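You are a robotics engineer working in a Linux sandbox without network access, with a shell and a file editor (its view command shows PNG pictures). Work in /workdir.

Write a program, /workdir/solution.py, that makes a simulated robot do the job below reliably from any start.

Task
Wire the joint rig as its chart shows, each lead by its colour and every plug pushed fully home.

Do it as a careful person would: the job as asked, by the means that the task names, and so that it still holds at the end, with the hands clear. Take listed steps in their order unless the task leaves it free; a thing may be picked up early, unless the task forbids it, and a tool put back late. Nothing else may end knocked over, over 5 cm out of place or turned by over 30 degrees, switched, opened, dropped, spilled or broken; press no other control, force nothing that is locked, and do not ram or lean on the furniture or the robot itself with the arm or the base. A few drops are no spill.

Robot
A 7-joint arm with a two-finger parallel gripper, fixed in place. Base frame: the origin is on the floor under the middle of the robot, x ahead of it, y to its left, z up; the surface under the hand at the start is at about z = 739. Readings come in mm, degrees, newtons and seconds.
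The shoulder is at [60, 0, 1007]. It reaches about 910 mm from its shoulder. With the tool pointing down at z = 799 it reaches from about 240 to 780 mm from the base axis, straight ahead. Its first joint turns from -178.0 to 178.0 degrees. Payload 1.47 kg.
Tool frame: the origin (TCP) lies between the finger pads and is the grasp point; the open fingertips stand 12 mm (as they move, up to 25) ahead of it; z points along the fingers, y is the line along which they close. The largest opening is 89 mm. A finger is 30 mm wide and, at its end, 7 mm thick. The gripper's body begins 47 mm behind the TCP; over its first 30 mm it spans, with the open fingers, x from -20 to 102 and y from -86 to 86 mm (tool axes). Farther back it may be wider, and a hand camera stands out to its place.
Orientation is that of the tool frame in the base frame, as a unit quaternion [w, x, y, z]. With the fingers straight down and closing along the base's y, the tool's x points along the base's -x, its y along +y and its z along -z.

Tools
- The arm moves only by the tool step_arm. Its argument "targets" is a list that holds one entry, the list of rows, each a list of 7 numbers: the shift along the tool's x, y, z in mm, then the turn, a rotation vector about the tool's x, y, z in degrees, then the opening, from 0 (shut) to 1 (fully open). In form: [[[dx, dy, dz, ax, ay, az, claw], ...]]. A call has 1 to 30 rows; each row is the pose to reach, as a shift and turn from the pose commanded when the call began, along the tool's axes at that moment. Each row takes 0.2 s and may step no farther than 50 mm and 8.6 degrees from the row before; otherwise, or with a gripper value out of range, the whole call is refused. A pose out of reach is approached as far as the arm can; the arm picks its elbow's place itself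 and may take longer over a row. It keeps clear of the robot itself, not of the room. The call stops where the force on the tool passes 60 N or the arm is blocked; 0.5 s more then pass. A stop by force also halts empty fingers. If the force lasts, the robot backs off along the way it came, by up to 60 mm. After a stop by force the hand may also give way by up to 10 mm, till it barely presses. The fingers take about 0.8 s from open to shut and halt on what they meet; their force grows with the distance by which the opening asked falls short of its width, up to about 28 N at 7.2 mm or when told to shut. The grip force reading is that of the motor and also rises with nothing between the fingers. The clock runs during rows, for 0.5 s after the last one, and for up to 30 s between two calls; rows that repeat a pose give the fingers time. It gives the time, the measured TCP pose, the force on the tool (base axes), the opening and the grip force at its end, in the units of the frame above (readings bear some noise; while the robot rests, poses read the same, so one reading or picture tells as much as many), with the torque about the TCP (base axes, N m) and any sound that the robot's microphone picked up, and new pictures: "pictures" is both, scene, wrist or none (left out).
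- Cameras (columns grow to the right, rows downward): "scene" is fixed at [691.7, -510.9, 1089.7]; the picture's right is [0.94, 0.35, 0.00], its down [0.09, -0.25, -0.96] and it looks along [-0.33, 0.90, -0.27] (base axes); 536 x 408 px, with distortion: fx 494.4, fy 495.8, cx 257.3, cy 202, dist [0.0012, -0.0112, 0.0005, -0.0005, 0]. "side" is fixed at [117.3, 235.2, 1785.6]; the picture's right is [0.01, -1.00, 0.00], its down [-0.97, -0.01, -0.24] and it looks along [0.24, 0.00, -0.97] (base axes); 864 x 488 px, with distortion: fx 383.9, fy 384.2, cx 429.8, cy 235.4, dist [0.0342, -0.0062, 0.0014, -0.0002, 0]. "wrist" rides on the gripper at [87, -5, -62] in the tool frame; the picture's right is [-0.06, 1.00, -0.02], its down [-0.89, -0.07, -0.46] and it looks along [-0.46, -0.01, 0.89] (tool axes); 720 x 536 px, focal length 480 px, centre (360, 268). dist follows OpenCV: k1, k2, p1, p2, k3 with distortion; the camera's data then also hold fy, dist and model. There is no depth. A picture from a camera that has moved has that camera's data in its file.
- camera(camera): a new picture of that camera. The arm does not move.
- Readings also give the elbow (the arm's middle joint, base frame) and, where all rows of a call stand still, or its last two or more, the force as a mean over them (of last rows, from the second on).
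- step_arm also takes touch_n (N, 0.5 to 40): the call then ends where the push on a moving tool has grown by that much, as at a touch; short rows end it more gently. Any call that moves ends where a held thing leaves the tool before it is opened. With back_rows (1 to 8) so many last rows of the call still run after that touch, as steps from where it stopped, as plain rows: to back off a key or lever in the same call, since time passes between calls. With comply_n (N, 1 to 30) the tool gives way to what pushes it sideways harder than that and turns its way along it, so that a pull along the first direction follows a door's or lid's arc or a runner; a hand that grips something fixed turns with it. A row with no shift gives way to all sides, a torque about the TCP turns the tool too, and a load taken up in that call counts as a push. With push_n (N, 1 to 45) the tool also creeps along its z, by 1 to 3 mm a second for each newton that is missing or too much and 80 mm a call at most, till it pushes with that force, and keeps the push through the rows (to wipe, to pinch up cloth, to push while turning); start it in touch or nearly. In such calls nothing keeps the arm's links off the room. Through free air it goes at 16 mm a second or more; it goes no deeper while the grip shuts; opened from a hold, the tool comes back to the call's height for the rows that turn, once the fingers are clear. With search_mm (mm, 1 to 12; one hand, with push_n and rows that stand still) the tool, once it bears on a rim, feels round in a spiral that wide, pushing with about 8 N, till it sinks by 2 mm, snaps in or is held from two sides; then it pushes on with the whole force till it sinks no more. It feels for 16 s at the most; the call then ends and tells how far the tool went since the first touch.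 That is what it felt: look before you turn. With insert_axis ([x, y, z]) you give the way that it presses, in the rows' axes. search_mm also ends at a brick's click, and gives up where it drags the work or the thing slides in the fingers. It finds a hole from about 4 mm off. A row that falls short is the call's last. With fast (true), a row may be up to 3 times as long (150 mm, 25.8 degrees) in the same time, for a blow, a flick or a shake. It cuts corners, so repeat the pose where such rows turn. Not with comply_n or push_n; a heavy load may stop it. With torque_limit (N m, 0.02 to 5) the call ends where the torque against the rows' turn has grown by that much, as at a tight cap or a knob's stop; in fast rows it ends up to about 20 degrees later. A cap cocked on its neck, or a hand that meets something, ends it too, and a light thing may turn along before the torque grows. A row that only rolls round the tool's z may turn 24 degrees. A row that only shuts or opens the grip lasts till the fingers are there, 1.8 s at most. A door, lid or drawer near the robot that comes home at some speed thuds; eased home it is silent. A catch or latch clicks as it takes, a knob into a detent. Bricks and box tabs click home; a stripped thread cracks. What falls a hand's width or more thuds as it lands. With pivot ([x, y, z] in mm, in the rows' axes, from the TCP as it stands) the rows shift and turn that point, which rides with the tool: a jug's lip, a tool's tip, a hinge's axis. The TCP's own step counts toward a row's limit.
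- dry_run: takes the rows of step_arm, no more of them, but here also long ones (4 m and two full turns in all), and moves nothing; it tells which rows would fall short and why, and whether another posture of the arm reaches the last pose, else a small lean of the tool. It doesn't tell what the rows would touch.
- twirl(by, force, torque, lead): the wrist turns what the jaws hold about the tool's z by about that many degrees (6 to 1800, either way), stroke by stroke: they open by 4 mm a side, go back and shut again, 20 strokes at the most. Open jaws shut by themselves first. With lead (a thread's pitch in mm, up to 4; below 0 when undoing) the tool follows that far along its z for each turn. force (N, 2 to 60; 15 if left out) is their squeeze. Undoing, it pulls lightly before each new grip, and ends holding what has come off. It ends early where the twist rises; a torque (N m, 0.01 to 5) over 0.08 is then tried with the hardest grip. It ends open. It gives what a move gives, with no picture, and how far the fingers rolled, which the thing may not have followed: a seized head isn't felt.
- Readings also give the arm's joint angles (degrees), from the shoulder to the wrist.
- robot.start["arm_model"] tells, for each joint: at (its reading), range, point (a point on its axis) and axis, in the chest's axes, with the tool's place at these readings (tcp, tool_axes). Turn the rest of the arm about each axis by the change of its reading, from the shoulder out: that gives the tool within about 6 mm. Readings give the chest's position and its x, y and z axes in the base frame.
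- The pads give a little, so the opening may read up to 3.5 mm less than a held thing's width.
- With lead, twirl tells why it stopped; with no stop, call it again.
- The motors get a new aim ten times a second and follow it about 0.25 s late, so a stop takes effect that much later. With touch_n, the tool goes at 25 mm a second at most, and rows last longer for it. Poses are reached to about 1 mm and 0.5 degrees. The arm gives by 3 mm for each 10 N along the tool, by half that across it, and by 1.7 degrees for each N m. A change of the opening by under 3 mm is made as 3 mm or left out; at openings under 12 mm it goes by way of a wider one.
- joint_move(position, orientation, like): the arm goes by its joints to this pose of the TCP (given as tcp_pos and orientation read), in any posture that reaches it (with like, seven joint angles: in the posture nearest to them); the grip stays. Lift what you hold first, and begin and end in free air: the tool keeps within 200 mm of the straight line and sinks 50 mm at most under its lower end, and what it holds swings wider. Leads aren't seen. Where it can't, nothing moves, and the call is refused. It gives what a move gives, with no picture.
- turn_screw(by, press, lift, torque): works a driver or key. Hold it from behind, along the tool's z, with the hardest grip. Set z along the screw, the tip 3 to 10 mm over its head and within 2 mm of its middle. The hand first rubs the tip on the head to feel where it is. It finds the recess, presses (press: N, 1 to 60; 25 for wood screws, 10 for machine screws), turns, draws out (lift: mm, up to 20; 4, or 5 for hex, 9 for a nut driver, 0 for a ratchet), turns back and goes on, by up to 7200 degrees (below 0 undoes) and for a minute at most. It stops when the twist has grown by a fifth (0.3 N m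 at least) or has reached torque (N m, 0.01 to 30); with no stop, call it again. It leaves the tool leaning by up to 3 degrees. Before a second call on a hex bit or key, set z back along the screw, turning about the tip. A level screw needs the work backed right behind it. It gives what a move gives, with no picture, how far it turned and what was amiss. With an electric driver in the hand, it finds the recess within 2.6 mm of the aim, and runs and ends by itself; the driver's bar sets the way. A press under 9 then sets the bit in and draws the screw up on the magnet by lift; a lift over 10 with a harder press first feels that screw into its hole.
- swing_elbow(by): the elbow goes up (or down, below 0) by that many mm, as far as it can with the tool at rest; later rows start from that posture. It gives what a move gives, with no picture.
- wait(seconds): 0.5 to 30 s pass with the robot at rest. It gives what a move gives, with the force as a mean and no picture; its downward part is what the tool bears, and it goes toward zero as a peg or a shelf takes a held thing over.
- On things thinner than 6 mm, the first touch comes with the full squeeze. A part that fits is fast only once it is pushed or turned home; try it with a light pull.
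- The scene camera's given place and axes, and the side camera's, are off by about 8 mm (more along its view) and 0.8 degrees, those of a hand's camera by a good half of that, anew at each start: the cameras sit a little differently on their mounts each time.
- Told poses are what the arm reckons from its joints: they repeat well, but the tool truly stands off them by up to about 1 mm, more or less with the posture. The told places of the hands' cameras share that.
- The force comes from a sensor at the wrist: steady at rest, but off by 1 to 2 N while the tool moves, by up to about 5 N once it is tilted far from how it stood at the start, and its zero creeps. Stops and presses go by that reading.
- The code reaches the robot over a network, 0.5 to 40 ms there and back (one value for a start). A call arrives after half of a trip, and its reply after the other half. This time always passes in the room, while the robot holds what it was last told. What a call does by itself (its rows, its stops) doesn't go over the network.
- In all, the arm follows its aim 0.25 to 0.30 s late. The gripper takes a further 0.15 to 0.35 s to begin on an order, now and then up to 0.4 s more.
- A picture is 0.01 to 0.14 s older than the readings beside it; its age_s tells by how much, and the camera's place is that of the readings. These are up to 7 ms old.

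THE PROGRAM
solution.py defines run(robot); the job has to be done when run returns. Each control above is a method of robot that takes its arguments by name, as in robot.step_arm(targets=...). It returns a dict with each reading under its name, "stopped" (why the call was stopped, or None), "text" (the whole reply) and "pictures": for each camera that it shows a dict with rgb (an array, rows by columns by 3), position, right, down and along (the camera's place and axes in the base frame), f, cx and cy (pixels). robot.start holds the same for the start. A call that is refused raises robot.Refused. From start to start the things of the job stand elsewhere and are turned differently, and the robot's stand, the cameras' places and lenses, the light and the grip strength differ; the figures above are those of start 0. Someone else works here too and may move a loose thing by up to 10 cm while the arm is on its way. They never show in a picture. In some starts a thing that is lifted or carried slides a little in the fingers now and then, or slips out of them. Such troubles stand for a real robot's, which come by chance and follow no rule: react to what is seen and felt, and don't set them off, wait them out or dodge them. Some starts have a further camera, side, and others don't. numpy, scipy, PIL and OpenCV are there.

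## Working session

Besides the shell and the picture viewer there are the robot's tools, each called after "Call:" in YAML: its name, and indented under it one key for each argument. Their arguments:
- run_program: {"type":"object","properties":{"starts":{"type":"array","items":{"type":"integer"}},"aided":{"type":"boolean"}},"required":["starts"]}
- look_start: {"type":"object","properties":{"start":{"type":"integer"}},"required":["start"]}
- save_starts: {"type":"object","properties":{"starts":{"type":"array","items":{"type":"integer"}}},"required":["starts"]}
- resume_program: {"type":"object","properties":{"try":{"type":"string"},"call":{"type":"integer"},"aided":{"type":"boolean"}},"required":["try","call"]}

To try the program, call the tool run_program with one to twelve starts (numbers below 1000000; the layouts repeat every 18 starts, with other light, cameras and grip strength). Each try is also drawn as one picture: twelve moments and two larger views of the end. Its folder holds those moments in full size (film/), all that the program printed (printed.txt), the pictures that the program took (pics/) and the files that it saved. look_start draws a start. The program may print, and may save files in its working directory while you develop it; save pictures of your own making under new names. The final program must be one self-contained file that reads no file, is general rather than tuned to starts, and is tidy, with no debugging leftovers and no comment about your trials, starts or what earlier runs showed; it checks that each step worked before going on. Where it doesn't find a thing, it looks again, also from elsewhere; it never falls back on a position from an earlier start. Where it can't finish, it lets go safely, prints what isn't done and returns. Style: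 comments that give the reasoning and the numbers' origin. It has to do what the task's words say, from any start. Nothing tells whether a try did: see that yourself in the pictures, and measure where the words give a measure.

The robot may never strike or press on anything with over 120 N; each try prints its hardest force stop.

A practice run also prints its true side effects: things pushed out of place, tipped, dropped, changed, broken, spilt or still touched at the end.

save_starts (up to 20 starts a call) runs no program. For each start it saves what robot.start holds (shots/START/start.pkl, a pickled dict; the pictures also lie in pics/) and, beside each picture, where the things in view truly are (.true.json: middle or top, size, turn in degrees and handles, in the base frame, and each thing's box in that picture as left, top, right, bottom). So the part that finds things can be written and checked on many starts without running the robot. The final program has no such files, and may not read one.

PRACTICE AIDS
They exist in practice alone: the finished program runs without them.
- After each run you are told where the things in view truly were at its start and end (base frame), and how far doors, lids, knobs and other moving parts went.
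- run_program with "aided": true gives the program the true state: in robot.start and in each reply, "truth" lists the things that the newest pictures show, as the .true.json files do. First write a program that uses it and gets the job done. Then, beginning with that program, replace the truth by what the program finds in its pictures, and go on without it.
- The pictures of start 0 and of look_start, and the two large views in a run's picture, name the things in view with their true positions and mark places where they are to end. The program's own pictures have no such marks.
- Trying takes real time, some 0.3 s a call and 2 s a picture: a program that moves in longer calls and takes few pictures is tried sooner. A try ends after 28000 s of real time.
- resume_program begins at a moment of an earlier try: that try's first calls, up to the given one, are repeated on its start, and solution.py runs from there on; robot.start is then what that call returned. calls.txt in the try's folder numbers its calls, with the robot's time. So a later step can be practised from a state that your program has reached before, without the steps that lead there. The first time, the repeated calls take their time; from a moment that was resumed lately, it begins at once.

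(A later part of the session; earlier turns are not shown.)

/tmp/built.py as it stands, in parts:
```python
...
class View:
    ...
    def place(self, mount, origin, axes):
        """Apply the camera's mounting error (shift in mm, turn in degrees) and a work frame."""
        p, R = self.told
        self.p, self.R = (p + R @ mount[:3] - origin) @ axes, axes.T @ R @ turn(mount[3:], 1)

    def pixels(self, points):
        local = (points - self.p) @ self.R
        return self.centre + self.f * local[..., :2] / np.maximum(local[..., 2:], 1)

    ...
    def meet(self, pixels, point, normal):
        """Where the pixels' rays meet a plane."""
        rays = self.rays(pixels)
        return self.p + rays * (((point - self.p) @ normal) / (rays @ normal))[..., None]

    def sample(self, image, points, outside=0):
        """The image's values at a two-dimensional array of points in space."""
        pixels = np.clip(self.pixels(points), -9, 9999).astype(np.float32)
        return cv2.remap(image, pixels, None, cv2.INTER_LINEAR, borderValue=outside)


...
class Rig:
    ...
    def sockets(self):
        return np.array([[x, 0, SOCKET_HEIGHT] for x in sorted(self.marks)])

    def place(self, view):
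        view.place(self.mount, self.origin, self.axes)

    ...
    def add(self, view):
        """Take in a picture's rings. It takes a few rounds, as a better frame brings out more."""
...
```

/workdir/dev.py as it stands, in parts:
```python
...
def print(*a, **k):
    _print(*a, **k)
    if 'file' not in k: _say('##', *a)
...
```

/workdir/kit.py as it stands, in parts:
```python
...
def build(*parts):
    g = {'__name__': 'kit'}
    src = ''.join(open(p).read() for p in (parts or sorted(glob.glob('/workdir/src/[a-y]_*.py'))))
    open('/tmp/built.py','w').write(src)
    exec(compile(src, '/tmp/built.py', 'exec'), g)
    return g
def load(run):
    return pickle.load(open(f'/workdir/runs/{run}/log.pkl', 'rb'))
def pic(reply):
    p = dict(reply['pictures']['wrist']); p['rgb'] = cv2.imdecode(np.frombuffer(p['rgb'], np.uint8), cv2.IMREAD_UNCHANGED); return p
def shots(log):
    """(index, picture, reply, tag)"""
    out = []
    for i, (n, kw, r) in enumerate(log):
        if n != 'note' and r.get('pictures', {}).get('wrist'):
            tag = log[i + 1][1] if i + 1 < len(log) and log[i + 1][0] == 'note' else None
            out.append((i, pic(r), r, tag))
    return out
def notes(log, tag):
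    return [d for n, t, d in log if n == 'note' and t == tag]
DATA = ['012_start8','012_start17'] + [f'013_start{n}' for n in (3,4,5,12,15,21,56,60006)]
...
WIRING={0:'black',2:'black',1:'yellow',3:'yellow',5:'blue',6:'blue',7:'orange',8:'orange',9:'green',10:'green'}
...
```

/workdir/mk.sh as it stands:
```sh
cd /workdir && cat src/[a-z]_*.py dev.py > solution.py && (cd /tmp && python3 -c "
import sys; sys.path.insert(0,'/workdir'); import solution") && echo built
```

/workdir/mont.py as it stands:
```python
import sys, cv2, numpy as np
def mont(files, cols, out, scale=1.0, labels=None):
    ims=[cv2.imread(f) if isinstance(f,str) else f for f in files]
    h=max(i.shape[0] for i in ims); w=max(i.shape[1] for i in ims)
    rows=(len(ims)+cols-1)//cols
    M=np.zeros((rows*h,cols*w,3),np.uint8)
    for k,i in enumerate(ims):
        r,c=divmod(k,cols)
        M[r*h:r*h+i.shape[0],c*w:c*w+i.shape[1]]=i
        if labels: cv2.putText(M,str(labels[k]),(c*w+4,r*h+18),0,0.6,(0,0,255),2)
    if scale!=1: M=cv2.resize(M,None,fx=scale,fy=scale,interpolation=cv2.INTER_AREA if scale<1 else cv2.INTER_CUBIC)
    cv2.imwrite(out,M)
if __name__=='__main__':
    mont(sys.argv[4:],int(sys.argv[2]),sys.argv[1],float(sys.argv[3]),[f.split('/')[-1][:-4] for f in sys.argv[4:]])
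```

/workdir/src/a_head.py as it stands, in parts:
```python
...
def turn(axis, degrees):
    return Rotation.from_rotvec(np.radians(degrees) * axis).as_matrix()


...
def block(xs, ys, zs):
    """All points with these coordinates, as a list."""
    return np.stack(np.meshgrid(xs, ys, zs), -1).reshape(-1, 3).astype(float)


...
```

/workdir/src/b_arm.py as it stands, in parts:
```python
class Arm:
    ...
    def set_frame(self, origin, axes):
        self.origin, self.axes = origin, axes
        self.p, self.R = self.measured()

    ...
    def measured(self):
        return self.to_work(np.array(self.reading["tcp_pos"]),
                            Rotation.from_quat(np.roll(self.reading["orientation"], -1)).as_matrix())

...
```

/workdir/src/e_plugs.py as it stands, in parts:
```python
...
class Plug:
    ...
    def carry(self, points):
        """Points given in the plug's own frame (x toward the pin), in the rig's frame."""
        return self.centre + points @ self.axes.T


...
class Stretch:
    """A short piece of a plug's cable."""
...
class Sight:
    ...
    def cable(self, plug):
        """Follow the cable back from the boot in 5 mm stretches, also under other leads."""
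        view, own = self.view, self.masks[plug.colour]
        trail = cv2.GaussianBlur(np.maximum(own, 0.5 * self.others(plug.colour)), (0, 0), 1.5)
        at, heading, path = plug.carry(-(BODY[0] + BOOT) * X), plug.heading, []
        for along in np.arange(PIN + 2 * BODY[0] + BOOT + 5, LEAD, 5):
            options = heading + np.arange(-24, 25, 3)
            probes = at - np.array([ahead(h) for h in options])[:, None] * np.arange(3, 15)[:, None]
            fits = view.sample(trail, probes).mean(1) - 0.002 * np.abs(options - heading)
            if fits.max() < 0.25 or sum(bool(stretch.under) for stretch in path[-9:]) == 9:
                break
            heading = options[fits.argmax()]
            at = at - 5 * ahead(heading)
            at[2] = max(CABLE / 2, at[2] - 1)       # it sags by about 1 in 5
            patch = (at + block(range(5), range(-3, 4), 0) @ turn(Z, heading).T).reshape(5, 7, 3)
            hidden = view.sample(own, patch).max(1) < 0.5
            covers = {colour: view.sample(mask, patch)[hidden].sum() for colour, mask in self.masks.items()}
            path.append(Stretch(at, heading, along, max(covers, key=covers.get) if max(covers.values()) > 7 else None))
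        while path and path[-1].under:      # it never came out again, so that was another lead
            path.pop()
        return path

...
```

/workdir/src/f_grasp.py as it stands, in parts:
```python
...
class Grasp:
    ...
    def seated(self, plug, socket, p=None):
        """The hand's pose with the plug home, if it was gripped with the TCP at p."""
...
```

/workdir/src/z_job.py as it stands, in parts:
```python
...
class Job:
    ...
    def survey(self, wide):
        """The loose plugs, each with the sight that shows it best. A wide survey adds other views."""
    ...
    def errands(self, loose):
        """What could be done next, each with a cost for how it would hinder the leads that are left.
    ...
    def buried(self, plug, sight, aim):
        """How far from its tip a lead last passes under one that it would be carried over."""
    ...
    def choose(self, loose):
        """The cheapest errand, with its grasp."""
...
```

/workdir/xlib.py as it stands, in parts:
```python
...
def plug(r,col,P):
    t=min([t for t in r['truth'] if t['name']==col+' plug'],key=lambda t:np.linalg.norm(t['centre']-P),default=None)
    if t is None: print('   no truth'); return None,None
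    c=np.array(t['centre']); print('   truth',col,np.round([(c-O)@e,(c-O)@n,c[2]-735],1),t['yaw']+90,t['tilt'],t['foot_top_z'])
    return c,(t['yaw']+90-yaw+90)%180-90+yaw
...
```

```bash
cd /workdir && cat >> kit.py <<'E'
def offline_job(G, run, call=None):
    """A Job that has just done the survey that ended at (or first after) that call."""
    class Rb: pass
    log=load(run); rb=Rb(); rb.start=dict(log[0][2])
    if 'wrist' not in rb.start['pictures']: rb.start['pictures']=next(r for n,k,r in log if n=='camera')['pictures']
    job=G['Job'](rb); rig=job.rig
    rig.mount,rig.origin,rig.axes,rig.marks=notes(log,'rig')[0]; job.arm.set_frame(rig.origin,rig.axes); job.wiring=dict(WIRING)
    if run in DATA: reps=[s[2] for s in shots(log) if s[3]=='survey']
    else:
        n=0; pics=[]; k=None
        for name,kw,r in log[1:]:
            if name!='note':
                n+=1
                if 'snap' in str(r.get('heard')): job.seated.add(k)
                if r.get('pictures',{}).get('wrist'): pics.append(r)
            elif kw=='choice': k=r[1]
            elif kw=='resumed': job.seated=set(r[0]); n=r[1]
            elif kw=='survey' and n>=(call or 0): break
        reps=pics[-4:]
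    it=iter(reps)
    def look_at(*a):
        rep=next(it); job.arm.reading=rep; job.arm.p,job.arm.R=job.arm.measured(); v=G['View'](pic(rep)); rig.place(v); return v
    job.look_at=look_at
    return job, job.survey(False)
def top_view(job, loose=(), label='', u=(-150,1000)):
    x0=job.rig.sockets[0,0]+u[0]
    g=np.stack(np.meshgrid(x0+np.arange(0,u[1]-u[0],1.),np.arange(20,-320.,-1),3),-1)[:,:,0]
    ims=np.array([s.view.sample(s.view.rgb,g) for s in job.overview])
    w=np.array([np.abs(g[...,0]-s.view.meet(s.view.centre,np.zeros(3),np.array([0,0,1.]))[0])+999*(i.sum(-1)==0) for s,i in zip(job.overview,ims)])
    im=np.take_along_axis(ims,w.argmin(0)[None,...,None],0)[0][...,::-1].copy()
    P=lambda a:(int(a[0]-x0),int(20-a[1]))
    for p in loose:
        cv2.arrowedLine(im,P(p.centre),P(p.carry(np.array([30,0,0.]))),(0,0,255),1)
        for st in loose[p].cable(p):
            cv2.circle(im,P(st.at),5 if st.under else 0,(255,0,255) if st.under else (255,255,255),1 if st.under else 2)
    cv2.putText(im,label,(5,330),0,0.6,(0,0,255),2)
    return im
E
cat > t10.py <<'E'
from kit import *
from mont import mont
import time,sys
G=build(*sorted(glob.glob('src/*.py'))); G['note']=lambda *a:None; globals().update(G)
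ims=[]
for arg in sys.argv[1:]:
    run,_,call=arg.partition(':'); t=time.time()
    job,loose=offline_job(G,run,int(call or 0)); t1=time.time(); e=job.choose(loose)
    print(arg,len(loose),'%.1f %.1f'%(t1-t,time.time()-t1),e and (e.plug.colour,e.socket,e.parks,e.buried,round(e.cost,1),e.grasp.along,e.grasp.direct))
    print('   ',' '.join('%s%d%s:%.0f%s'%(x.plug.colour[:3],x.socket,'P'*bool(x.parks),x.cost,'/b%d'%b if (b:=job.buried(x.plug,loose[x.plug],x.aim)) else '') for x in sorted(job.errands(loose),key=lambda x:x.socket)))
    ims.append(top_view(job,loose,arg))
if os.path.exists('v/a.png'): os.remove('v/a.png')
mont(ims,2 if len(ims)>3 else 1,'v/a.png',0.8 if len(ims)>3 else 1)
E
python3 t10.py 012_start8 012_start17 013_start3 013_start4 013_start5 013_start12 013_start15 013_start56 014_start8:292 014_start3:438
```

```text
012_start8 10 2.8 0.7 ('black', 0, np.False_, np.float64(0.0), np.float64(0.0), np.float64(38.0), True)
    bla0:0 yel1:4 bla2:2 yel3:1 blu5:0 blu6:0 ora7:17/b284 ora7P:11 ora8:25/b319 ora8P:6 gre9:25 gre10:17
012_start17 10 2.9 0.3 ('black', 2, np.False_, np.float64(0.0), np.float64(0.0), np.float64(38.0), True)
    bla0:0 yel1:2 bla2:0 yel3:5 blu5:17 blu6:15 ora7:17 ora7P:9 ora8:25 ora8P:5 gre9:20 gre10:19
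013_start3 10 3.0 0.4 ('yellow', 3, np.False_, np.float64(0.0), np.float64(0.0), np.float64(38.0), True)
    bla0:0 yel1:2 bla2:2 yel3:0 blu5:15 blu6:17 ora7:19 ora7P:13 ora8:19 ora8P:7 gre9:23/b84 gre10:15
013_start4 10 2.4 0.3 ('yellow', 3, np.False_, np.float64(0.0), np.float64(0.0), np.float64(38.0), True)
    bla0:0 yel1:0 bla2:2/b94 yel3:0 blu5:0 blu6:2 ora7:15 ora7P:10 ora8:23 ora8P:5 gre9:19 gre10:17
013_start5 10 2.6 0.3 ('orange', 8, np.False_, np.float64(0.0), np.float64(0.0), np.float64(38.0), True)
    bla0:0 yel1:0 bla2:2 yel3:1 blu5:1/b389 blu6:0 ora7:0 ora8:0 gre9:18 gre10:17
013_start12 10 2.8 0.4 ('black', 0, np.False_, np.float64(0.0), np.float64(0.0), np.float64(38.0), True)
    bla0:0 yel1:2 bla2:2/b184 yel3:2 blu5:17 blu6:15 ora7:17 ora7P:10 ora8:23 ora8P:6 gre9:16 gre10:19
013_start15 10 2.6 0.4 ('yellow', 3, np.False_, np.float64(0.0), np.float64(0.0), np.float64(38.0), True)
    bla0:0 yel1:2 bla2:2 yel3:0 blu5:15 blu6:17 ora7:19 ora7P:10 ora8:24 ora8P:5 gre9:25 gre10:17
013_start56 10 2.5 0.4 ('blue', 6, np.False_, np.float64(0.0), np.float64(0.0), np.float64(38.0), True)
    bla0:0 yel1:2 bla2:0 yel3:0 blu5:0 blu6:0 ora7:17 ora7P:9 ora8:25 ora8P:5 gre9:22 gre10:19
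014_start8:292 1 1.5 0.6 ('green', 10, np.False_, np.float64(84.0), np.float64(9.7), np.float64(219.0), np.False_)
    gre10:0/b84
014_start3:438 2 2.5 1.1 ('black', 0, np.False_, np.float64(0.0), np.float64(0.7), np.float64(38.0), True)
    bla0:0 gre9:0/b104
```

View /workdir/v/a.png

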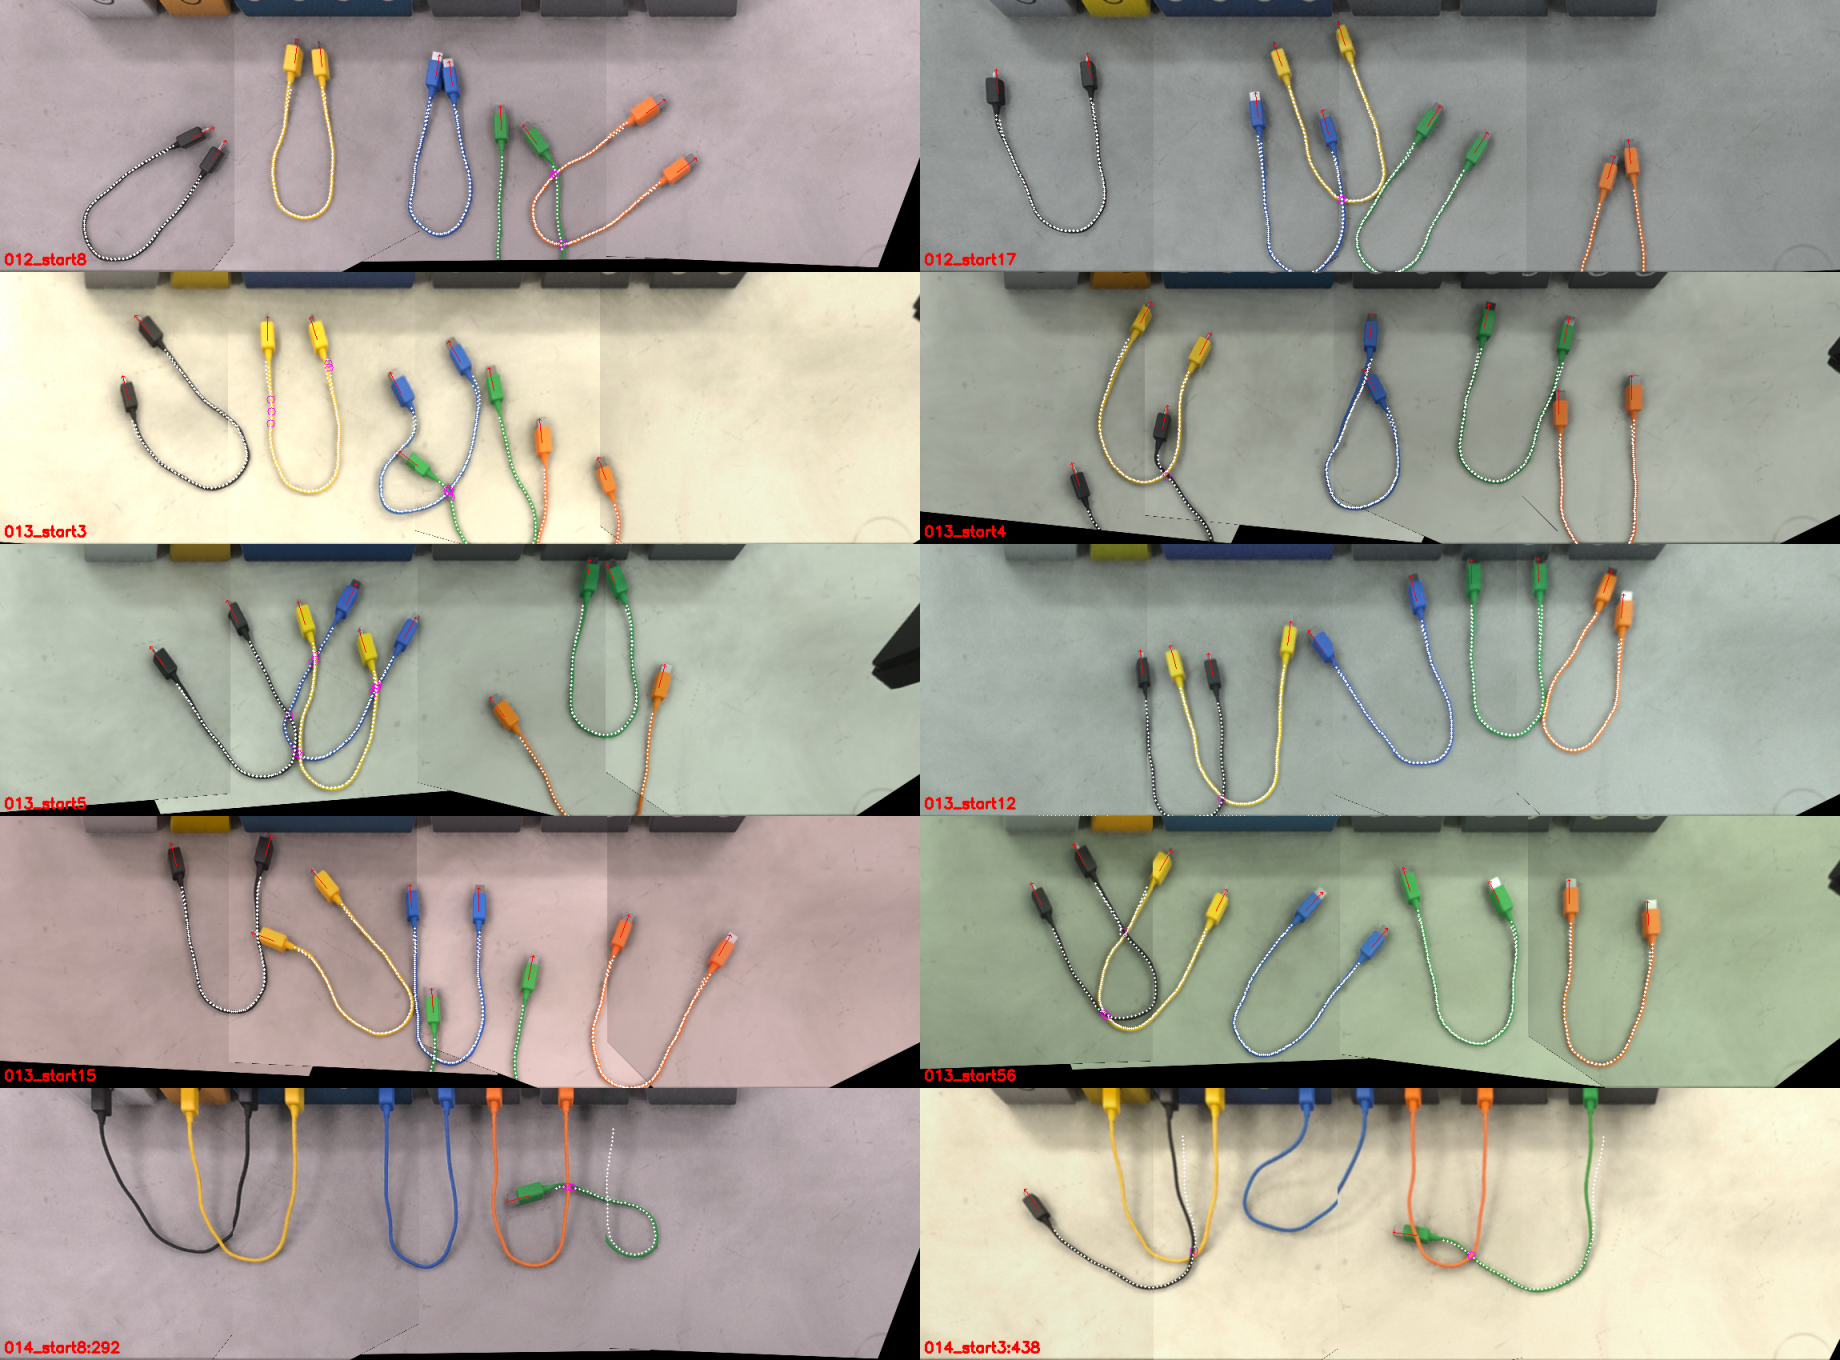

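```bash
cd /workdir && python3 - <<'E'
s=open('src/e_plugs.py').read()
a=s.index('            patch = (at + block(range(5)'); b=s.index('        while path and path[-1].under')
s=s[:a]+'''            patch = (at + block(range(-7, 12), range(-9, 10), 0) @ turn(Z, heading).T).reshape(19, 19, 3)
            # A cable that breaks this one's colour and runs right across the patch fills a quarter of it.
            broken = view.sample(own, patch[7:12, 6:13]).max(1).min() < 0.5
            share, cover = max((view.sample(mask, patch).mean(), colour)
                               for colour, mask in self.masks.items() if colour != plug.colour)
            path.append(Stretch(at, heading, along, cover if broken and share > 0.17 else None))
'''+s[b:]
open('src/e_plugs.py','w').write(s)
E
sh mk.sh; python3 - <<'E'
from kit import *
G=build(*sorted(glob.glob('src/*.py'))); G['note']=lambda *a:None
for run in DATA:
    job,loose=offline_job(G,run)
    print(run,[(p.colour[:3],[(int(s.along),s.under[:3]) for s in loose[p].cable(p) if s.under]) for p in loose if any(s.under for s in loose[p].cable(p))])
E
```

```text
built
012_start8 [('ora', [(204, 'gre'), (319, 'gre')]), ('ora', [(169, 'gre'), (284, 'gre')]), ('gre', [(74, 'ora'), (79, 'ora')])]
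012_start17 [('yel', [(219, 'blu')]), ('gre', [(359, 'yel')]), ('gre', [(129, 'yel')])]
013_start3 [('blu', [(69, 'bla'), (74, 'bla'), (79, 'bla'), (84, 'bla'), (89, 'bla'), (204, 'gre')]), ('blu', [(279, 'gre')]), ('gre', [(79, 'blu'), (84, 'blu')])]
013_start4 [('bla', [(94, 'yel')]), ('blu', [(79, 'bla')])]
013_start5 [('blu', [(99, 'yel'), (104, 'yel'), (109, 'yel')]), ('blu', [(104, 'yel'), (109, 'yel'), (114, 'yel'), (189, 'bla'), (199, 'bla'), (204, 'bla'), (209, 'bla'), (214, 'bla'), (239, 'bla'), (244, 'yel'), (249, 'yel'), (254, 'yel'), (379, 'yel'), (384, 'yel'), (389, 'yel')])]
013_start12 [('yel', [(279, 'bla')]), ('ora', [(194, 'gre')]), ('gre', [(189, 'ora'), (194, 'ora'), (199, 'ora')]), ('bla', [(189, 'yel')])]
013_start15 [('blu', [(224, 'gre')]), ('gre', [(84, 'blu')])]
013_start21 [('blu', [(204, 'gre')]), ('blu', [(284, 'gre')]), ('gre', [(79, 'blu')])]
013_start56 [('yel', [(254, 'bla'), (259, 'bla')]), ('yel', [(219, 'bla'), (234, 'bla')]), ('bla', [(179, 'yel'), (184, 'yel'), (189, 'yel'), (194, 'yel'), (199, 'yel'), (359, 'yel')])]
013_start60006 [('gre', [(194, 'ora'), (199, 'ora')])]
```

```bash
cd /workdir && cat > t13.py <<'E'
from kit import *
from mont import mont
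import sys
G=build(*sorted(glob.glob('src/*.py'))); G['note']=lambda *a:None
ims=[]
for arg in sys.argv[1:] or DATA:
    run,_,call=arg.partition(':')
    job,loose=offline_job(G,run,int(call or 0))
    print(run,[(p.colour[:3],[(int(s.along),s.under[:3]) for s in loose[p].cable(p) if s.under]) for p in loose if any(s.under for s in loose[p].cable(p))])
    for p,S in loose.items():
        last=-99
        for s in S.cable(p):
            if s.under and s.along>last+25:
                last=s.along; x,y=S.view.pixels(s.at)
                im=cv2.resize(cv2.getRectSubPix(S.view.rgb,(41,41),(round(x),round(y)))[...,::-1],None,fx=4,fy=4,interpolation=cv2.INTER_NEAREST)
                cv2.putText(im,'%s %s<%s'%(run[9:],p.colour[:3],s.under[:3]),(2,14),0,0.5,(0,0,255),1); ims.append(im)
if os.path.exists('v/a.png'): os.remove('v/a.png')
mont(ims,10,'v/a.png',1)
E
python3 t13.py >/dev/null
```

```text
(no output)
```

View /workdir/v/a.png

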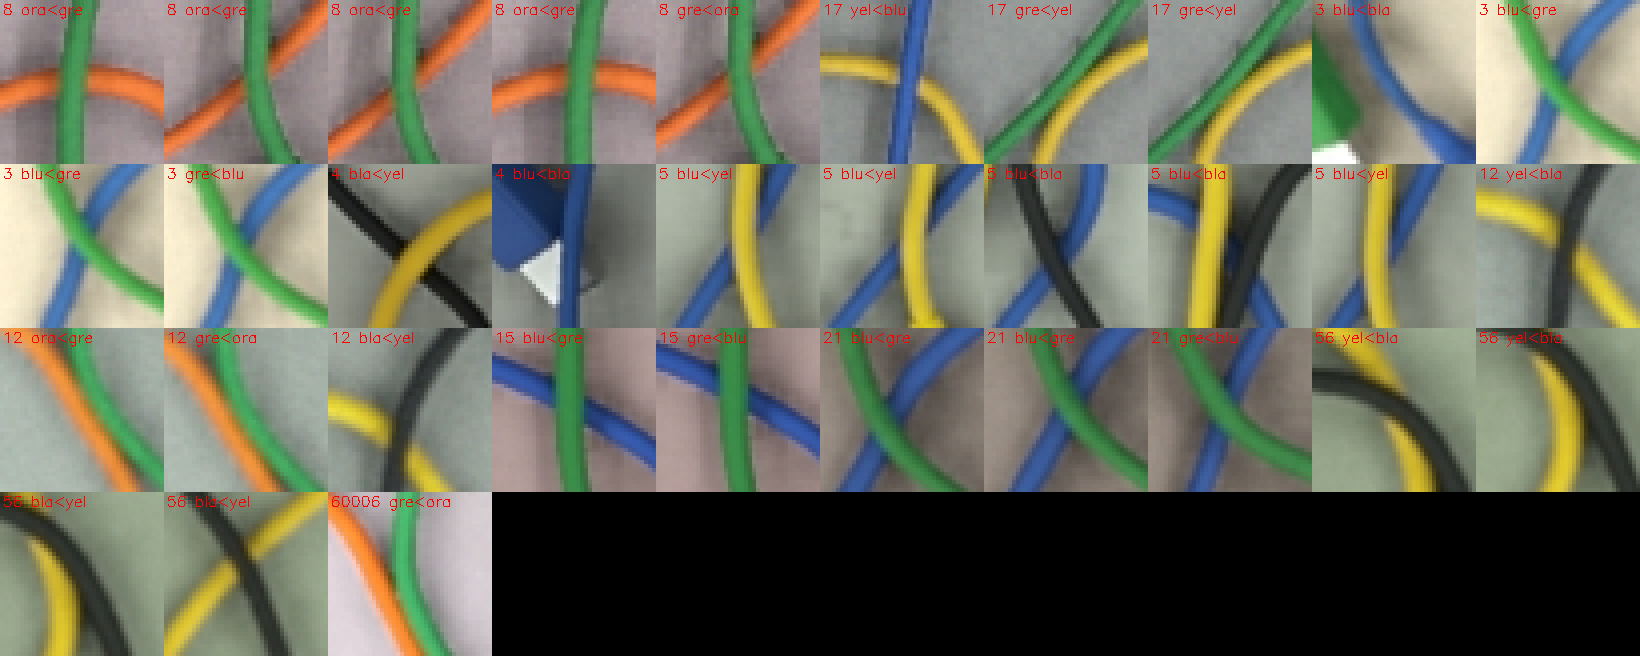

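```bash
cd /workdir && sed -i 's/view.sample(own, patch\[7:12, 6:13\]).max(1).min() < 0.5/view.sample(own, patch[7:12, 7:12]).max(0).min() < 0.5/' src/e_plugs.py && python3 t13.py && sh mk.sh
```

```text
012_start8 [('ora', [(204, 'gre'), (319, 'gre')]), ('ora', [(169, 'gre'), (284, 'gre'), (289, 'gre')])]
012_start17 [('yel', [(219, 'blu'), (224, 'blu')]), ('yel', [(269, 'blu')])]
013_start3 [('blu', [(204, 'gre'), (209, 'gre')]), ('blu', [(279, 'gre'), (284, 'gre')])]
013_start4 [('bla', [(89, 'yel'), (94, 'yel')])]
013_start5 [('blu', [(99, 'yel'), (104, 'yel'), (109, 'yel')]), ('blu', [(104, 'yel'), (109, 'yel'), (114, 'yel'), (184, 'bla'), (189, 'bla'), (234, 'bla'), (244, 'yel'), (249, 'yel'), (384, 'yel'), (389, 'yel'), (394, 'yel')])]
013_start12 [('yel', [(284, 'bla')]), ('yel', [(209, 'bla')])]
013_start15 [('blu', [(259, 'gre'), (264, 'gre')]), ('blu', [(224, 'gre'), (229, 'gre')])]
013_start21 [('blu', [(199, 'gre'), (204, 'gre')]), ('blu', [(284, 'gre')])]
013_start56 [('yel', [(254, 'bla'), (259, 'bla'), (364, 'bla'), (369, 'bla')]), ('yel', [(124, 'bla'), (234, 'bla')])]
013_start60006 []
built
```

Call:
run_program:
  starts: [3,8,16,6]
  aided: true

```text
start 3: the program ran to its end; ended at 796 s after 364 calls; force stops 0; side effects: none; picture: runs/017_start3/film.png
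truly, at the start (base frame, mm): black lead middle [88.0, 591.0, 740.0]; black plug middle [59.0, 685.0, 744.0], turned -29.0 degrees; black plug middle [131.0, 727.0, 744.0], turned -4.0 degrees; yellow lead middle [191.0, 502.0, 740.0]; yellow plug middle [239.0, 622.0, 744.0], turned -40.0 degrees; yellow plug middle [283.0, 581.0, 744.0], turned -27.0 degrees; blue lead middle [283.0, 369.0, 742.0]; blue plug middle [314.0, 462.0, 744.0], turned -15.0 degrees; blue plug middle [395.0, 441.0, 744.0], turned -14.0 degrees; orange lead middle [336.0, 167.0, 736.0]; orange plug middle [404.0, 296.0, 744.0], turned -38.0 degrees; orange plug middle [430.0, 208.0, 745.0], turned -24.0 degrees; green lead middle [303.0, 271.0, 740.0]; green plug middle [265.0, 381.0, 745.0], turned 10.0 degrees; green plug middle [403.0, 385.0, 744.0], turned -31.0 degrees
truly, at the end (base frame, mm): black lead middle [129.0, 636.0, 758.0]; black plug middle [135.0, 782.0, 776.0], turned -43.0 degrees; black plug middle [270.0, 659.0, 777.0], turned -43.0 degrees; yellow lead middle [181.0, 583.0, 757.0]; yellow plug middle [211.0, 716.0, 776.0], turned -42.0 degrees; yellow plug middle [309.0, 625.0, 776.0], turned -43.0 degrees; blue lead middle [315.0, 489.0, 758.0]; blue plug middle [385.0, 554.0, 776.0], turned -43.0 degrees; blue plug middle [444.0, 500.0, 777.0], turned -43.0 degrees; orange lead middle [429.0, 352.0, 757.0]; orange plug middle [484.0, 463.0, 776.0], turned -43.0 degrees; orange plug middle [544.0, 409.0, 776.0], turned -43.0 degrees; green lead middle [525.0, 266.0, 756.0]; green plug middle [583.0, 372.0, 776.0], turned -43.0 degrees; green plug middle [643.0, 317.0, 776.0], turned -43.0 degrees
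REFUSED 64 joint_move it found no way there; nothing moved
REFUSED 65 joint_move it found no way there; nothing moved
REFUSED 66 joint_move it found no way there; nothing moved
END seated [0, 1, 2, 3, 5, 6, 7, 8, 9, 10]
real 683 s, cpu 50 s, calls 364

start 8: the program ran to its end; ended at 873 s after 401 calls; force stops 0; side effects: none; picture: runs/017_start8/film.png
truly, at the start (base frame, mm): black lead middle [-60.0, 508.0, 745.0]; black plug middle [56.0, 531.0, 749.0], turned -102.0 degrees; black plug middle [59.0, 496.0, 749.0], turned -72.0 degrees; yellow lead middle [146.0, 428.0, 745.0]; yellow plug middle [215.0, 531.0, 749.0], turned -48.0 degrees; yellow plug middle [237.0, 507.0, 749.0], turned -33.0 degrees; blue lead middle [267.0, 306.0, 745.0]; blue plug middle [341.0, 406.0, 749.0], turned -49.0 degrees; blue plug middle [350.0, 388.0, 749.0], turned -31.0 degrees; orange lead middle [391.0, 170.0, 745.0]; orange plug middle [520.0, 203.0, 749.0], turned -94.0 degrees; orange plug middle [505.0, 122.0, 749.0], turned -92.0 degrees; green lead middle [311.0, 185.0, 746.0]; green plug middle [363.0, 305.0, 749.0], turned -37.0 degrees; green plug middle [384.0, 265.0, 749.0], turned -3.0 degrees
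truly, at the end (base frame, mm): black lead middle [71.0, 555.0, 761.0]; black plug middle [69.0, 699.0, 781.0], turned -38.0 degrees; black plug middle [211.0, 586.0, 781.0], turned -39.0 degrees; yellow lead middle [126.0, 507.0, 762.0]; yellow plug middle [148.0, 639.0, 781.0], turned -39.0 degrees; yellow plug middle [253.0, 555.0, 781.0], turned -39.0 degrees; blue lead middle [290.0, 373.0, 763.0]; blue plug middle [334.0, 490.0, 781.0], turned -39.0 degrees; blue plug middle [397.0, 440.0, 781.0], turned -38.0 degrees; orange lead middle [396.0, 289.0, 763.0]; orange plug middle [439.0, 407.0, 781.0], turned -39.0 degrees; orange plug middle [502.0, 356.0, 782.0], turned -39.0 degrees; green lead middle [495.0, 210.0, 762.0]; green plug middle [545.0, 322.0, 781.0], turned -39.0 degrees; green plug middle [608.0, 272.0, 781.0], turned -38.0 degrees
END seated [0, 1, 2, 3, 5, 6, 7, 8, 9, 10]
real 729 s, cpu 51 s, calls 401

start 16: the program ran to its end; ended at 1529 s after 734 calls; force stops 0; side effects: none; picture: runs/017_start16/film.png
truly, at the start (base frame, mm): black lead middle [59.0, 506.0, 742.0]; black plug middle [122.0, 637.0, 746.0], turned -54.0 degrees; black plug middle [190.0, 499.0, 746.0], turned -52.0 degrees; yellow lead middle [269.0, 334.0, 748.0]; yellow plug middle [291.0, 457.0, 746.0], turned -27.0 degrees; yellow plug middle [366.0, 419.0, 746.0], turned -27.0 degrees; blue lead middle [192.0, 310.0, 742.0]; blue plug middle [219.0, 428.0, 746.0], turned -31.0 degrees; blue plug middle [307.0, 387.0, 746.0], turned -45.0 degrees; orange lead middle [495.0, 15.0, 742.0]; orange plug middle [607.0, 77.0, 746.0], turned -81.0 degrees; orange plug middle [614.0, 20.0, 746.0], turned -64.0 degrees; green lead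 middle [389.0, 236.0, 742.0]; green plug middle [425.0, 365.0, 746.0], turned -36.0 degrees; green plug middle [484.0, 310.0, 746.0], turned -24.0 degrees
truly, at the end (base frame, mm): black lead middle [159.0, 508.0, 757.0]; black plug middle [175.0, 648.0, 777.0], turned -48.0 degrees; black plug middle [305.0, 520.0, 778.0], turned -46.0 degrees; yellow lead middle [209.0, 457.0, 764.0]; yellow plug middle [250.0, 581.0, 778.0], turned -46.0 degrees; yellow plug middle [343.0, 484.0, 778.0], turned -46.0 degrees; blue lead middle [351.0, 301.0, 756.0]; blue plug middle [414.0, 409.0, 778.0], turned -46.0 degrees; blue plug middle [466.0, 348.0, 777.0], turned -46.0 degrees; orange lead middle [447.0, 202.0, 758.0]; orange plug middle [507.0, 312.0, 778.0], turned -46.0 degrees; orange plug middle [562.0, 253.0, 778.0], turned -46.0 degrees; green lead middle [544.0, 102.0, 758.0]; green plug middle [601.0, 215.0, 778.0], turned -47.0 degrees; green plug middle [657.0, 157.0, 778.0], turned -46.0 degrees
Trouble with the black lead: the plug went in, but did not snap home.
Trouble with the blue lead: the plug went in, but did not snap home.
Trouble with the blue lead: the blue plug is no longer where it was.
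Trouble with the blue lead: the blue plug is no longer where it was.
Trouble with the blue lead: the fingers shut to 15.6 mm.
Trouble with the blue lead: the plug went in, but did not snap home.
END seated [1, 2, 3, 5, 7, 8, 9, 10]
real 1208 s, cpu 129 s, calls 734

start 6: the program ran to its end; ended at 1123 s after 509 calls; force stops 0; side effects: none; picture: runs/017_start6/film.png
truly, at the start (base frame, mm): black lead middle [443.0, 475.0, 746.0]; black plug middle [552.0, 406.0, 751.0], turned -127.0 degrees; black plug middle [483.0, 360.0, 751.0], turned -153.0 degrees; yellow lead middle [470.0, 216.0, 748.0]; yellow plug middle [538.0, 349.0, 751.0], turned -40.0 degrees; yellow plug middle [578.0, 240.0, 751.0], turned -40.0 degrees; blue lead middle [376.0, 175.0, 748.0]; blue plug middle [411.0, 294.0, 751.0], turned -31.0 degrees; blue plug middle [501.0, 234.0, 751.0], turned -57.0 degrees; orange lead middle [517.0, -187.0, 746.0]; orange plug middle [639.0, -123.0, 751.0], turned -95.0 degrees; orange plug middle [632.0, -236.0, 751.0], turned -74.0 degrees; green lead middle [481.0, 135.0, 750.0]; green plug middle [612.0, 208.0, 751.0], turned -81.0 degrees; green plug middle [580.0, 32.0, 751.0], turned -116.0 degrees
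truly, at the end (base frame, mm): black lead middle [510.0, 440.0, 765.0]; black plug middle [614.0, 539.0, 783.0], turned -85.0 degrees; black plug middle [628.0, 359.0, 782.0], turned -87.0 degrees; yellow lead middle [467.0, 327.0, 756.0]; yellow plug middle [491.0, 457.0, 751.0], turned -48.0 degrees; yellow plug middle [635.0, 307.0, 783.0], turned -86.0 degrees; blue lead middle [526.0, 167.0, 764.0]; blue plug middle [638.0, 202.0, 783.0], turned -85.0 degrees; blue plug middle [649.0, 123.0, 783.0], turned -84.0 degrees; orange lead middle [538.0, 21.0, 762.0]; orange plug middle [654.0, 70.0, 782.0], turned -86.0 degrees; orange plug middle [660.0, -12.0, 782.0], turned -85.0 degrees; green lead middle [549.0, -120.0, 763.0]; green plug middle [664.0, -65.0, 782.0], turned -86.0 degrees; green plug middle [671.0, -146.0, 782.0], turned -86.0 degrees
Trouble with the yellow lead: something is under the fingers.
Trouble with the blue lead: the plug went in, but did not snap home.
Trouble with the yellow lead: something is under the fingers.
Trouble with the yellow lead: something is under the fingers.
Trouble with the yellow lead: something is under the fingers.
END seated [0, 2, 3, 6, 7, 8, 9, 10]
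real 927 s, cpu 69 s, calls 509
```

```bash
cd /workdir && grep -E "gap" runs/017_start3/trace.txt runs/017_start8/trace.txt | awk '{printf "%s:%s ", $5,$6}'; echo; grep -vE "survey|hover|took w1[56].[09] dz0" runs/017_start16/trace.txt | cut -c1-150 | head -75
```

```text
0:None 1:-0.25 2:-1.75 3:-0.5 5:-0.5 6:-0.25 7:0.0 8:0.0 9:-0.5 10:-0.25 0:None 1:0.0 2:None 3:0.0 5:-0.25 6:-0.5 7:0.0 8:0.25 9:-0.25 10:-0.5 
  28    42s rig shoulder (387.0 -548.2 228.3) yaw 44 scatter 0.35
  49    75s choice orange (754.5 -140.6 8.0) h72 p-0 s1.73 c0.00 -> 8 PARK  total5.2 body38 h72 t8 o27 f1 side1 cost0.0 RELOCATE
  63   109s   set down [ 878. -132.   27.] h90
  75   134s choice orange (722.4 -102.6 8.0) h108 p-0 s1.73 c0.00 -> 7 PARK  total4.8 body38 h108 t8 o27 f1 side1 cost0.0 RELOCATE
  87   160s   set down [ 798. -132.   27.] h90
  99   185s choice green (460.1 -32.5 8.0) h112 p0 s1.74 c0.00 -> 10   total0.2 body38 h112 t8 o27 f1 side1 cost0.2 direct
 114   228s   press 20 (0.5 0.8 0.3) F (1.0 -2.8 0.6) snap w15.9 stopped
 125   251s choice green (482.5 -85.7 8.0) h135 p-0 s1.72 c0.00 -> 9   total0.0 body38 h135 t8 o27 f1 side1 cost0.0 direct
 138   288s   press 20 (0.3 0.1 -0.2) F (0.4 -0.3 -0.5) snap w15.9 stopped
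 149   310s choice orange (797.3 -121.0 8.0) h87 p-0 s1.73 c0.00 -> 7   total0.0 body38 h87 t8 o27 f1 side1 cost0.0 direct
 168   361s   press 20 (0.2 -0.1 0.5) F (0.6 -1.0 0.3) snap w15.9 stopped
 179   383s choice orange (745.1 -137.9 8.0) h33 p-0 s1.76 c0.00 -> 8   total0.0 body38 h33 t8 o27 f1 side1 cost0.0 direct
 195   425s   press 20 (0.1 -1.3 -0.8) F (-0.3 -0.6 1.4) snap w15.9 stopped
 208   451s choice blue (279.7 -108.3 8.0) h91 p-0 s1.74 c0.00 -> 6  BURIED159 total11.0 CABLE194 h268 t17 o18 f-1 side1 cost5.7 RELOCATE
 214   467s   took w3.3 dz0.0
 215   473s   drawn out [0. 0. 0.]
 217   481s   set down [ 372. -242.   28.] h75
 230   511s choice black (-29.4 -66.6 8.0) h82 p-0 s1.64 c0.00 -> 0   total0.0 body38 h82 t8 o27 f1 side-1 cost0.0 direct
 242   544s   press 20 (-0.5 -4.9 -1.1) F (0.7 -1.8 1.9) None w15.9 stopped
 246   551s   press 30 (-0.7 -4.3 -0.8) F (3.9 -2.7 3.0) None w15.9 stopped
 251   564s   press 40 (-1.9 -25.8 -8.1) F (1.5 -4.5 5.0) None w10.5 stopped
 252   565s ## Trouble with the black lead: the plug went in, but did not snap home.
 263   590s choice blue (292.1 -113.4 8.0) h134 p-0 s1.72 c0.00 -> 6   total2.2 body38 h134 t8 o27 f1 side1 cost0.7 direct
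 272   612s   took w15.9 dz1.3
 276   627s   press 20 (0.4 -8.3 -1.0) F (0.1 3.6 -3.3) None w15.9 stopped
 280   634s   press 30 (0.2 -7.9 -0.8) F (-0.9 -3.0 0.6) None w15.9 stopped
 285   645s   press 40 (0.3 -28.7 -8.7) F (-0.5 -2.4 1.3) None w9.9 stopped
 286   646s ## Trouble with the blue lead: the plug went in, but did not snap home.
 299   677s choice black (127.9 -103.0 8.0) h83 p-0 s1.66 c0.00 -> 2   total4.5 body38 h83 t8 o27 f1 side-1 cost0.0 direct
 311   713s   press 20 (0.0 -3.4 -0.0) F (-1.5 0.9 -0.4) None w15.9 stopped
 315   721s   press 30 (0.2 -0.3 0.2) F (-1.9 -2.0 1.1) snap w15.9 stopped
 326   742s choice blue (225.1 -118.7 8.0) h144 p-0 s1.75 c0.00 -> 5   total6.0 body38 h144 t8 o27 f1 side1 cost0.0 direct
 338   779s   press 20 (-0.0 0.0 0.3) F (-0.0 1.3 -0.1) snap w15.9 stopped
 351   804s choice yellow (282.1 -57.0 8.0) h124 p-0 s1.68 c0.00 -> 1   total4.2 CABLE69 h103 t0 o18 f1 side-1 cost4.2 RELOCATE
 360   824s   took w3.3 dz0.0
 364   840s   set down [  88. -141.   25.] h90
 378   865s choice yellow (253.9 -76.0 8.0) h72 p-0 s1.75 c0.00 -> 3   total1.5 body38 h72 t8 o27 f1 side-1 cost0.0 direct
 391   893s   press 20 (-0.2 -3.7 0.2) F (-0.7 -1.1 0.3) None w15.9 stopped
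 395   901s   press 30 (-0.3 0.1 -0.0) F (0.6 -2.9 1.8) snap w15.9 stopped
 406   921s choice yellow (81.6 -84.6 8.0) h124 p-0 s1.76 c0.00 -> 1   total0.0 body38 h124 t8 o27 f1 side-1 cost0.0 direct
 419   952s   press 20 (0.1 -4.6 -0.1) F (-0.2 -1.2 1.5) None w15.9 stopped
 423   961s   press 30 (-0.1 -0.2 -0.3) F (0.7 -1.3 2.4) snap w15.9 stopped
 466  1023s choice blue (418.6 -12.0 8.0) h90 p0 s1.32 c0.00 -> 6   total0.3 body38 h90 t16 o27 f1 side1 cost0.3 direct
 472  1042s ## Trouble with the blue lead: the blue plug is no longer where it was.
 523  1128s choice blue (421.9 -7.0 8.0) h90 p0 s1.37 c0.00 -> 6   total5.6 body42 h90 t16 o27 f1 side1 cost4.1 direct
 528  1151s ## Trouble with the blue lead: the blue plug is no longer where it was.
 579  1231s choice blue (422.7 -7.0 8.0) h90 p0 s1.37 c0.00 -> 6   total7.5 CABLE69 h87 t8 o18 f1 side1 cost4.5 RELOCATE
 587  1257s   took w15.6 dz0.9
 587  1257s ## Trouble with the blue lead: the fingers shut to 15.6 mm.
 641  1343s choice blue (424.8 -7.0 8.0) h90 p0 s1.36 c0.00 -> 6   total9.9 CABLE89 h87 t0 o18 f1 side1 cost5.4 RELOCATE
 649  1369s   took w2.7 dz1.1
 652  1376s   set down [ 382. -141.   26.] h90
 667  1406s choice blue (410.1 -76.6 8.0) h69 p-0 s1.75 c0.00 -> 6   total6.0 body38 h69 t8 o27 f1 side-1 cost0.0 direct
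 679  1437s   press 20 (0.2 -4.8 0.6) F (-0.5 -3.0 2.7) None w15.9 stopped
 683  1444s   press 30 (0.3 -4.5 0.8) F (-0.0 -2.5 1.7) None w15.9 stopped
 688  1456s   press 40 (-0.5 -26.6 -5.5) F (0.1 -5.1 4.2) None w9.9 stopped
 689  1457s ## Trouble with the blue lead: the plug went in, but did not snap home.
 734  1529s choice blue (419.7 -8.0 8.0) h90 p0 s1.32 c0.00 -> 6   total12.0 CABLE89 h87 t0 o18 f1 side1 cost4.5 RELOCATE
 734  1529s ## END seated [1, 2, 3, 5, 7, 8, 9, 10]
 734  1529s ## real 1208 s, cpu 129 s, calls 734
```

```bash
cd /workdir && grep -vE "survey|hover|took w1[56].[09] dz0" runs/017_start6/trace.txt | cut -c1-150
```

```text
  24    37s rig shoulder (493.5 -606.2 224.7) yaw 5 scatter 0.32
  36    61s choice black (124.7 -87.5 8.0) h48 p-0 s1.69 c0.00 -> 0   total0.3 body38 h48 t16 o27 f1 side-1 cost0.3 direct
  48    96s   press 20 (-0.7 2.8 -0.3) F (6.0 -17.1 3.4) snap w16.0 
  60   119s choice black (162.2 -156.5 8.0) h14 p-0 s1.68 c0.00 -> 2   total5.0 body38 h14 t8 o27 f1 side-1 cost0.0 direct
  70   138s   took w16.0 dz1.1
  74   154s   press 20 (-0.2 2.2 -1.0) F (2.7 -16.4 5.0) snap w16.0 
  85   173s choice orange (775.6 -62.2 8.0) h102 p-0 s1.71 c0.00 -> 8 PARK  total5.0 body38 h102 t8 o27 f1 side1 cost0.0 RELOCATE
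  97   203s   set down [ 878. -132.   28.] h90
 117   241s choice orange (685.2 -57.6 8.0) h90 p0 s1.70 c0.01 -> 7 PARK  total5.1 body38 h90 t8 o27 f1 side1 cost0.0 RELOCATE
 130   274s   set down [ 798. -132.   27.] h90
 149   310s choice green (500.6 -92.3 8.0) h59 p-0 s1.65 c0.00 -> 10   total0.0 body38 h59 t8 o27 f1 side-1 cost0.0 direct
 159   330s   took w16.0 dz1.0
 164   350s   press 20 (-0.2 3.5 -1.4) F (-1.4 -15.9 4.5) snap w16.0 
 176   373s choice blue (299.2 -153.9 8.0) h119 p-0 s1.75 c0.00 -> 6   total0.0 body38 h119 t8 o27 f1 side-1 cost0.0 direct
 189   408s   press 20 (-0.2 3.3 -1.5) F (1.2 -16.3 4.9) snap w16.0 
 202   433s choice green (454.8 -92.7 8.0) h141 p-0 s1.69 c0.00 -> 9   total0.0 body38 h141 t8 o27 f1 side1 cost0.0 direct
 216   474s   press 20 (0.2 3.1 -0.9) F (-1.6 -16.0 5.6) snap w16.0 
 234   507s choice orange (797.9 -122.7 8.0) h81 p-0 s1.72 c0.00 -> 7   total0.0 body38 h81 t8 o27 f1 side1 cost0.0 direct
 252   559s   press 20 (-0.3 2.7 -1.2) F (2.3 -15.8 4.8) snap w16.0 
 270   593s choice orange (763.4 -125.7 8.0) h44 p-0 s1.77 c0.00 -> 8   total0.0 body38 h44 t8 o27 f1 side-1 cost0.0 direct
 280   613s   took w16.0 dz1.0
 285   635s   press 20 (0.1 3.3 -1.1) F (-0.2 -15.9 4.8) snap w16.0 
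 296   655s choice blue (228.5 -228.7 8.0) h172 p-0 s1.74 c0.00 -> 5  BURIED134 total9.0 CABLE189 h178 t0 o18 f1 side1 cost4.5 RELOCATE
 304   673s   took w3.6 dz1.5
 306   680s   drawn out [-20.   3. -19.]
 307   683s   SHORT (0.0 0.0 0.0) (0.0 0.0 0.0) [ 11.1  -2.5   0.6 139.5   0.   43.4 156.9]
 309   684s   set down [ 470. -249.   27.] h120
 314   698s hooked [ -20. -237.  144.] [-0.7  1.4 -0.5]
 331   729s choice yellow (298.8 -59.1 8.0) h129 p-0 s1.74 c0.00 -> 3   total0.0 body38 h129 t8 o27 f1 side-1 cost0.0 direct
 347   765s   press 20 (-0.1 2.9 -0.5) F (4.1 -15.7 5.1) snap w16.0 
 360   788s choice yellow (157.4 -98.3 8.0) h122 p-0 s1.72 c0.00 -> 1   total0.9 body38 h122 t8 o27 f1 side-1 cost0.9 direct
 369   806s ## Trouble with the yellow lead: something is under the fingers.
 380   833s choice blue (264.1 -148.8 8.0) h167 p-0 s1.71 c0.00 -> 5   total3.4 body35 h167 t8 o22 f1 side1 cost1.9 direct
 392   870s   press 20 (-0.2 1.2 -3.9) F (1.3 -16.3 2.1) None w16.0 
 396   879s   press 30 (-0.3 9.4 -1.5) F (0.6 -4.8 1.6) None w16.0 stopped
 401   891s   press 40 (-0.6 -26.6 -8.1) F (0.3 -1.7 -1.1) None w10.1 stopped
 402   892s ## Trouble with the blue lead: the plug went in, but did not snap home.
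 423   933s choice yellow (153.7 -99.8 8.0) h125 p-0 s1.71 c0.00 -> 1   total5.7 body38 h125 t8 o27 f1 side-1 cost4.2 direct
 432   952s ## Trouble with the yellow lead: something is under the fingers.
 444   979s choice yellow (145.8 -96.5 8.0) h126 p-0 s1.71 c0.00 -> 1   total6.7 body38 h126 t8 o27 f1 side-1 cost3.7 direct
 453   997s ## Trouble with the yellow lead: something is under the fingers.
 465  1025s choice yellow (145.1 -96.0 8.0) h125 p-0 s1.76 c0.00 -> 1   total8.4 body35 h125 t8 o27 f1 side-1 cost3.9 direct
 474  1044s ## Trouble with the yellow lead: something is under the fingers.
 486  1071s choice yellow (143.8 -95.9 8.0) h126 p-0 s1.72 c0.00 -> 1   total11.4 CABLE119 h123 t0 o18 f1 side-1 cost5.4 RELOCATE
 494  1087s   took w3.6 dz1.3
 497  1096s   set down [ 100. -225.   26.] h90
 509  1123s choice yellow (76.9 -145.9 8.0) h128 p-0 s1.75 c0.00 -> 1   total7.7 body38 h128 t8 o27 f1 side-1 cost0.2 direct
 509  1123s ## END seated [0, 2, 3, 6, 7, 8, 9, 10]
 509  1123s ## real 927 s, cpu 69 s, calls 509
```

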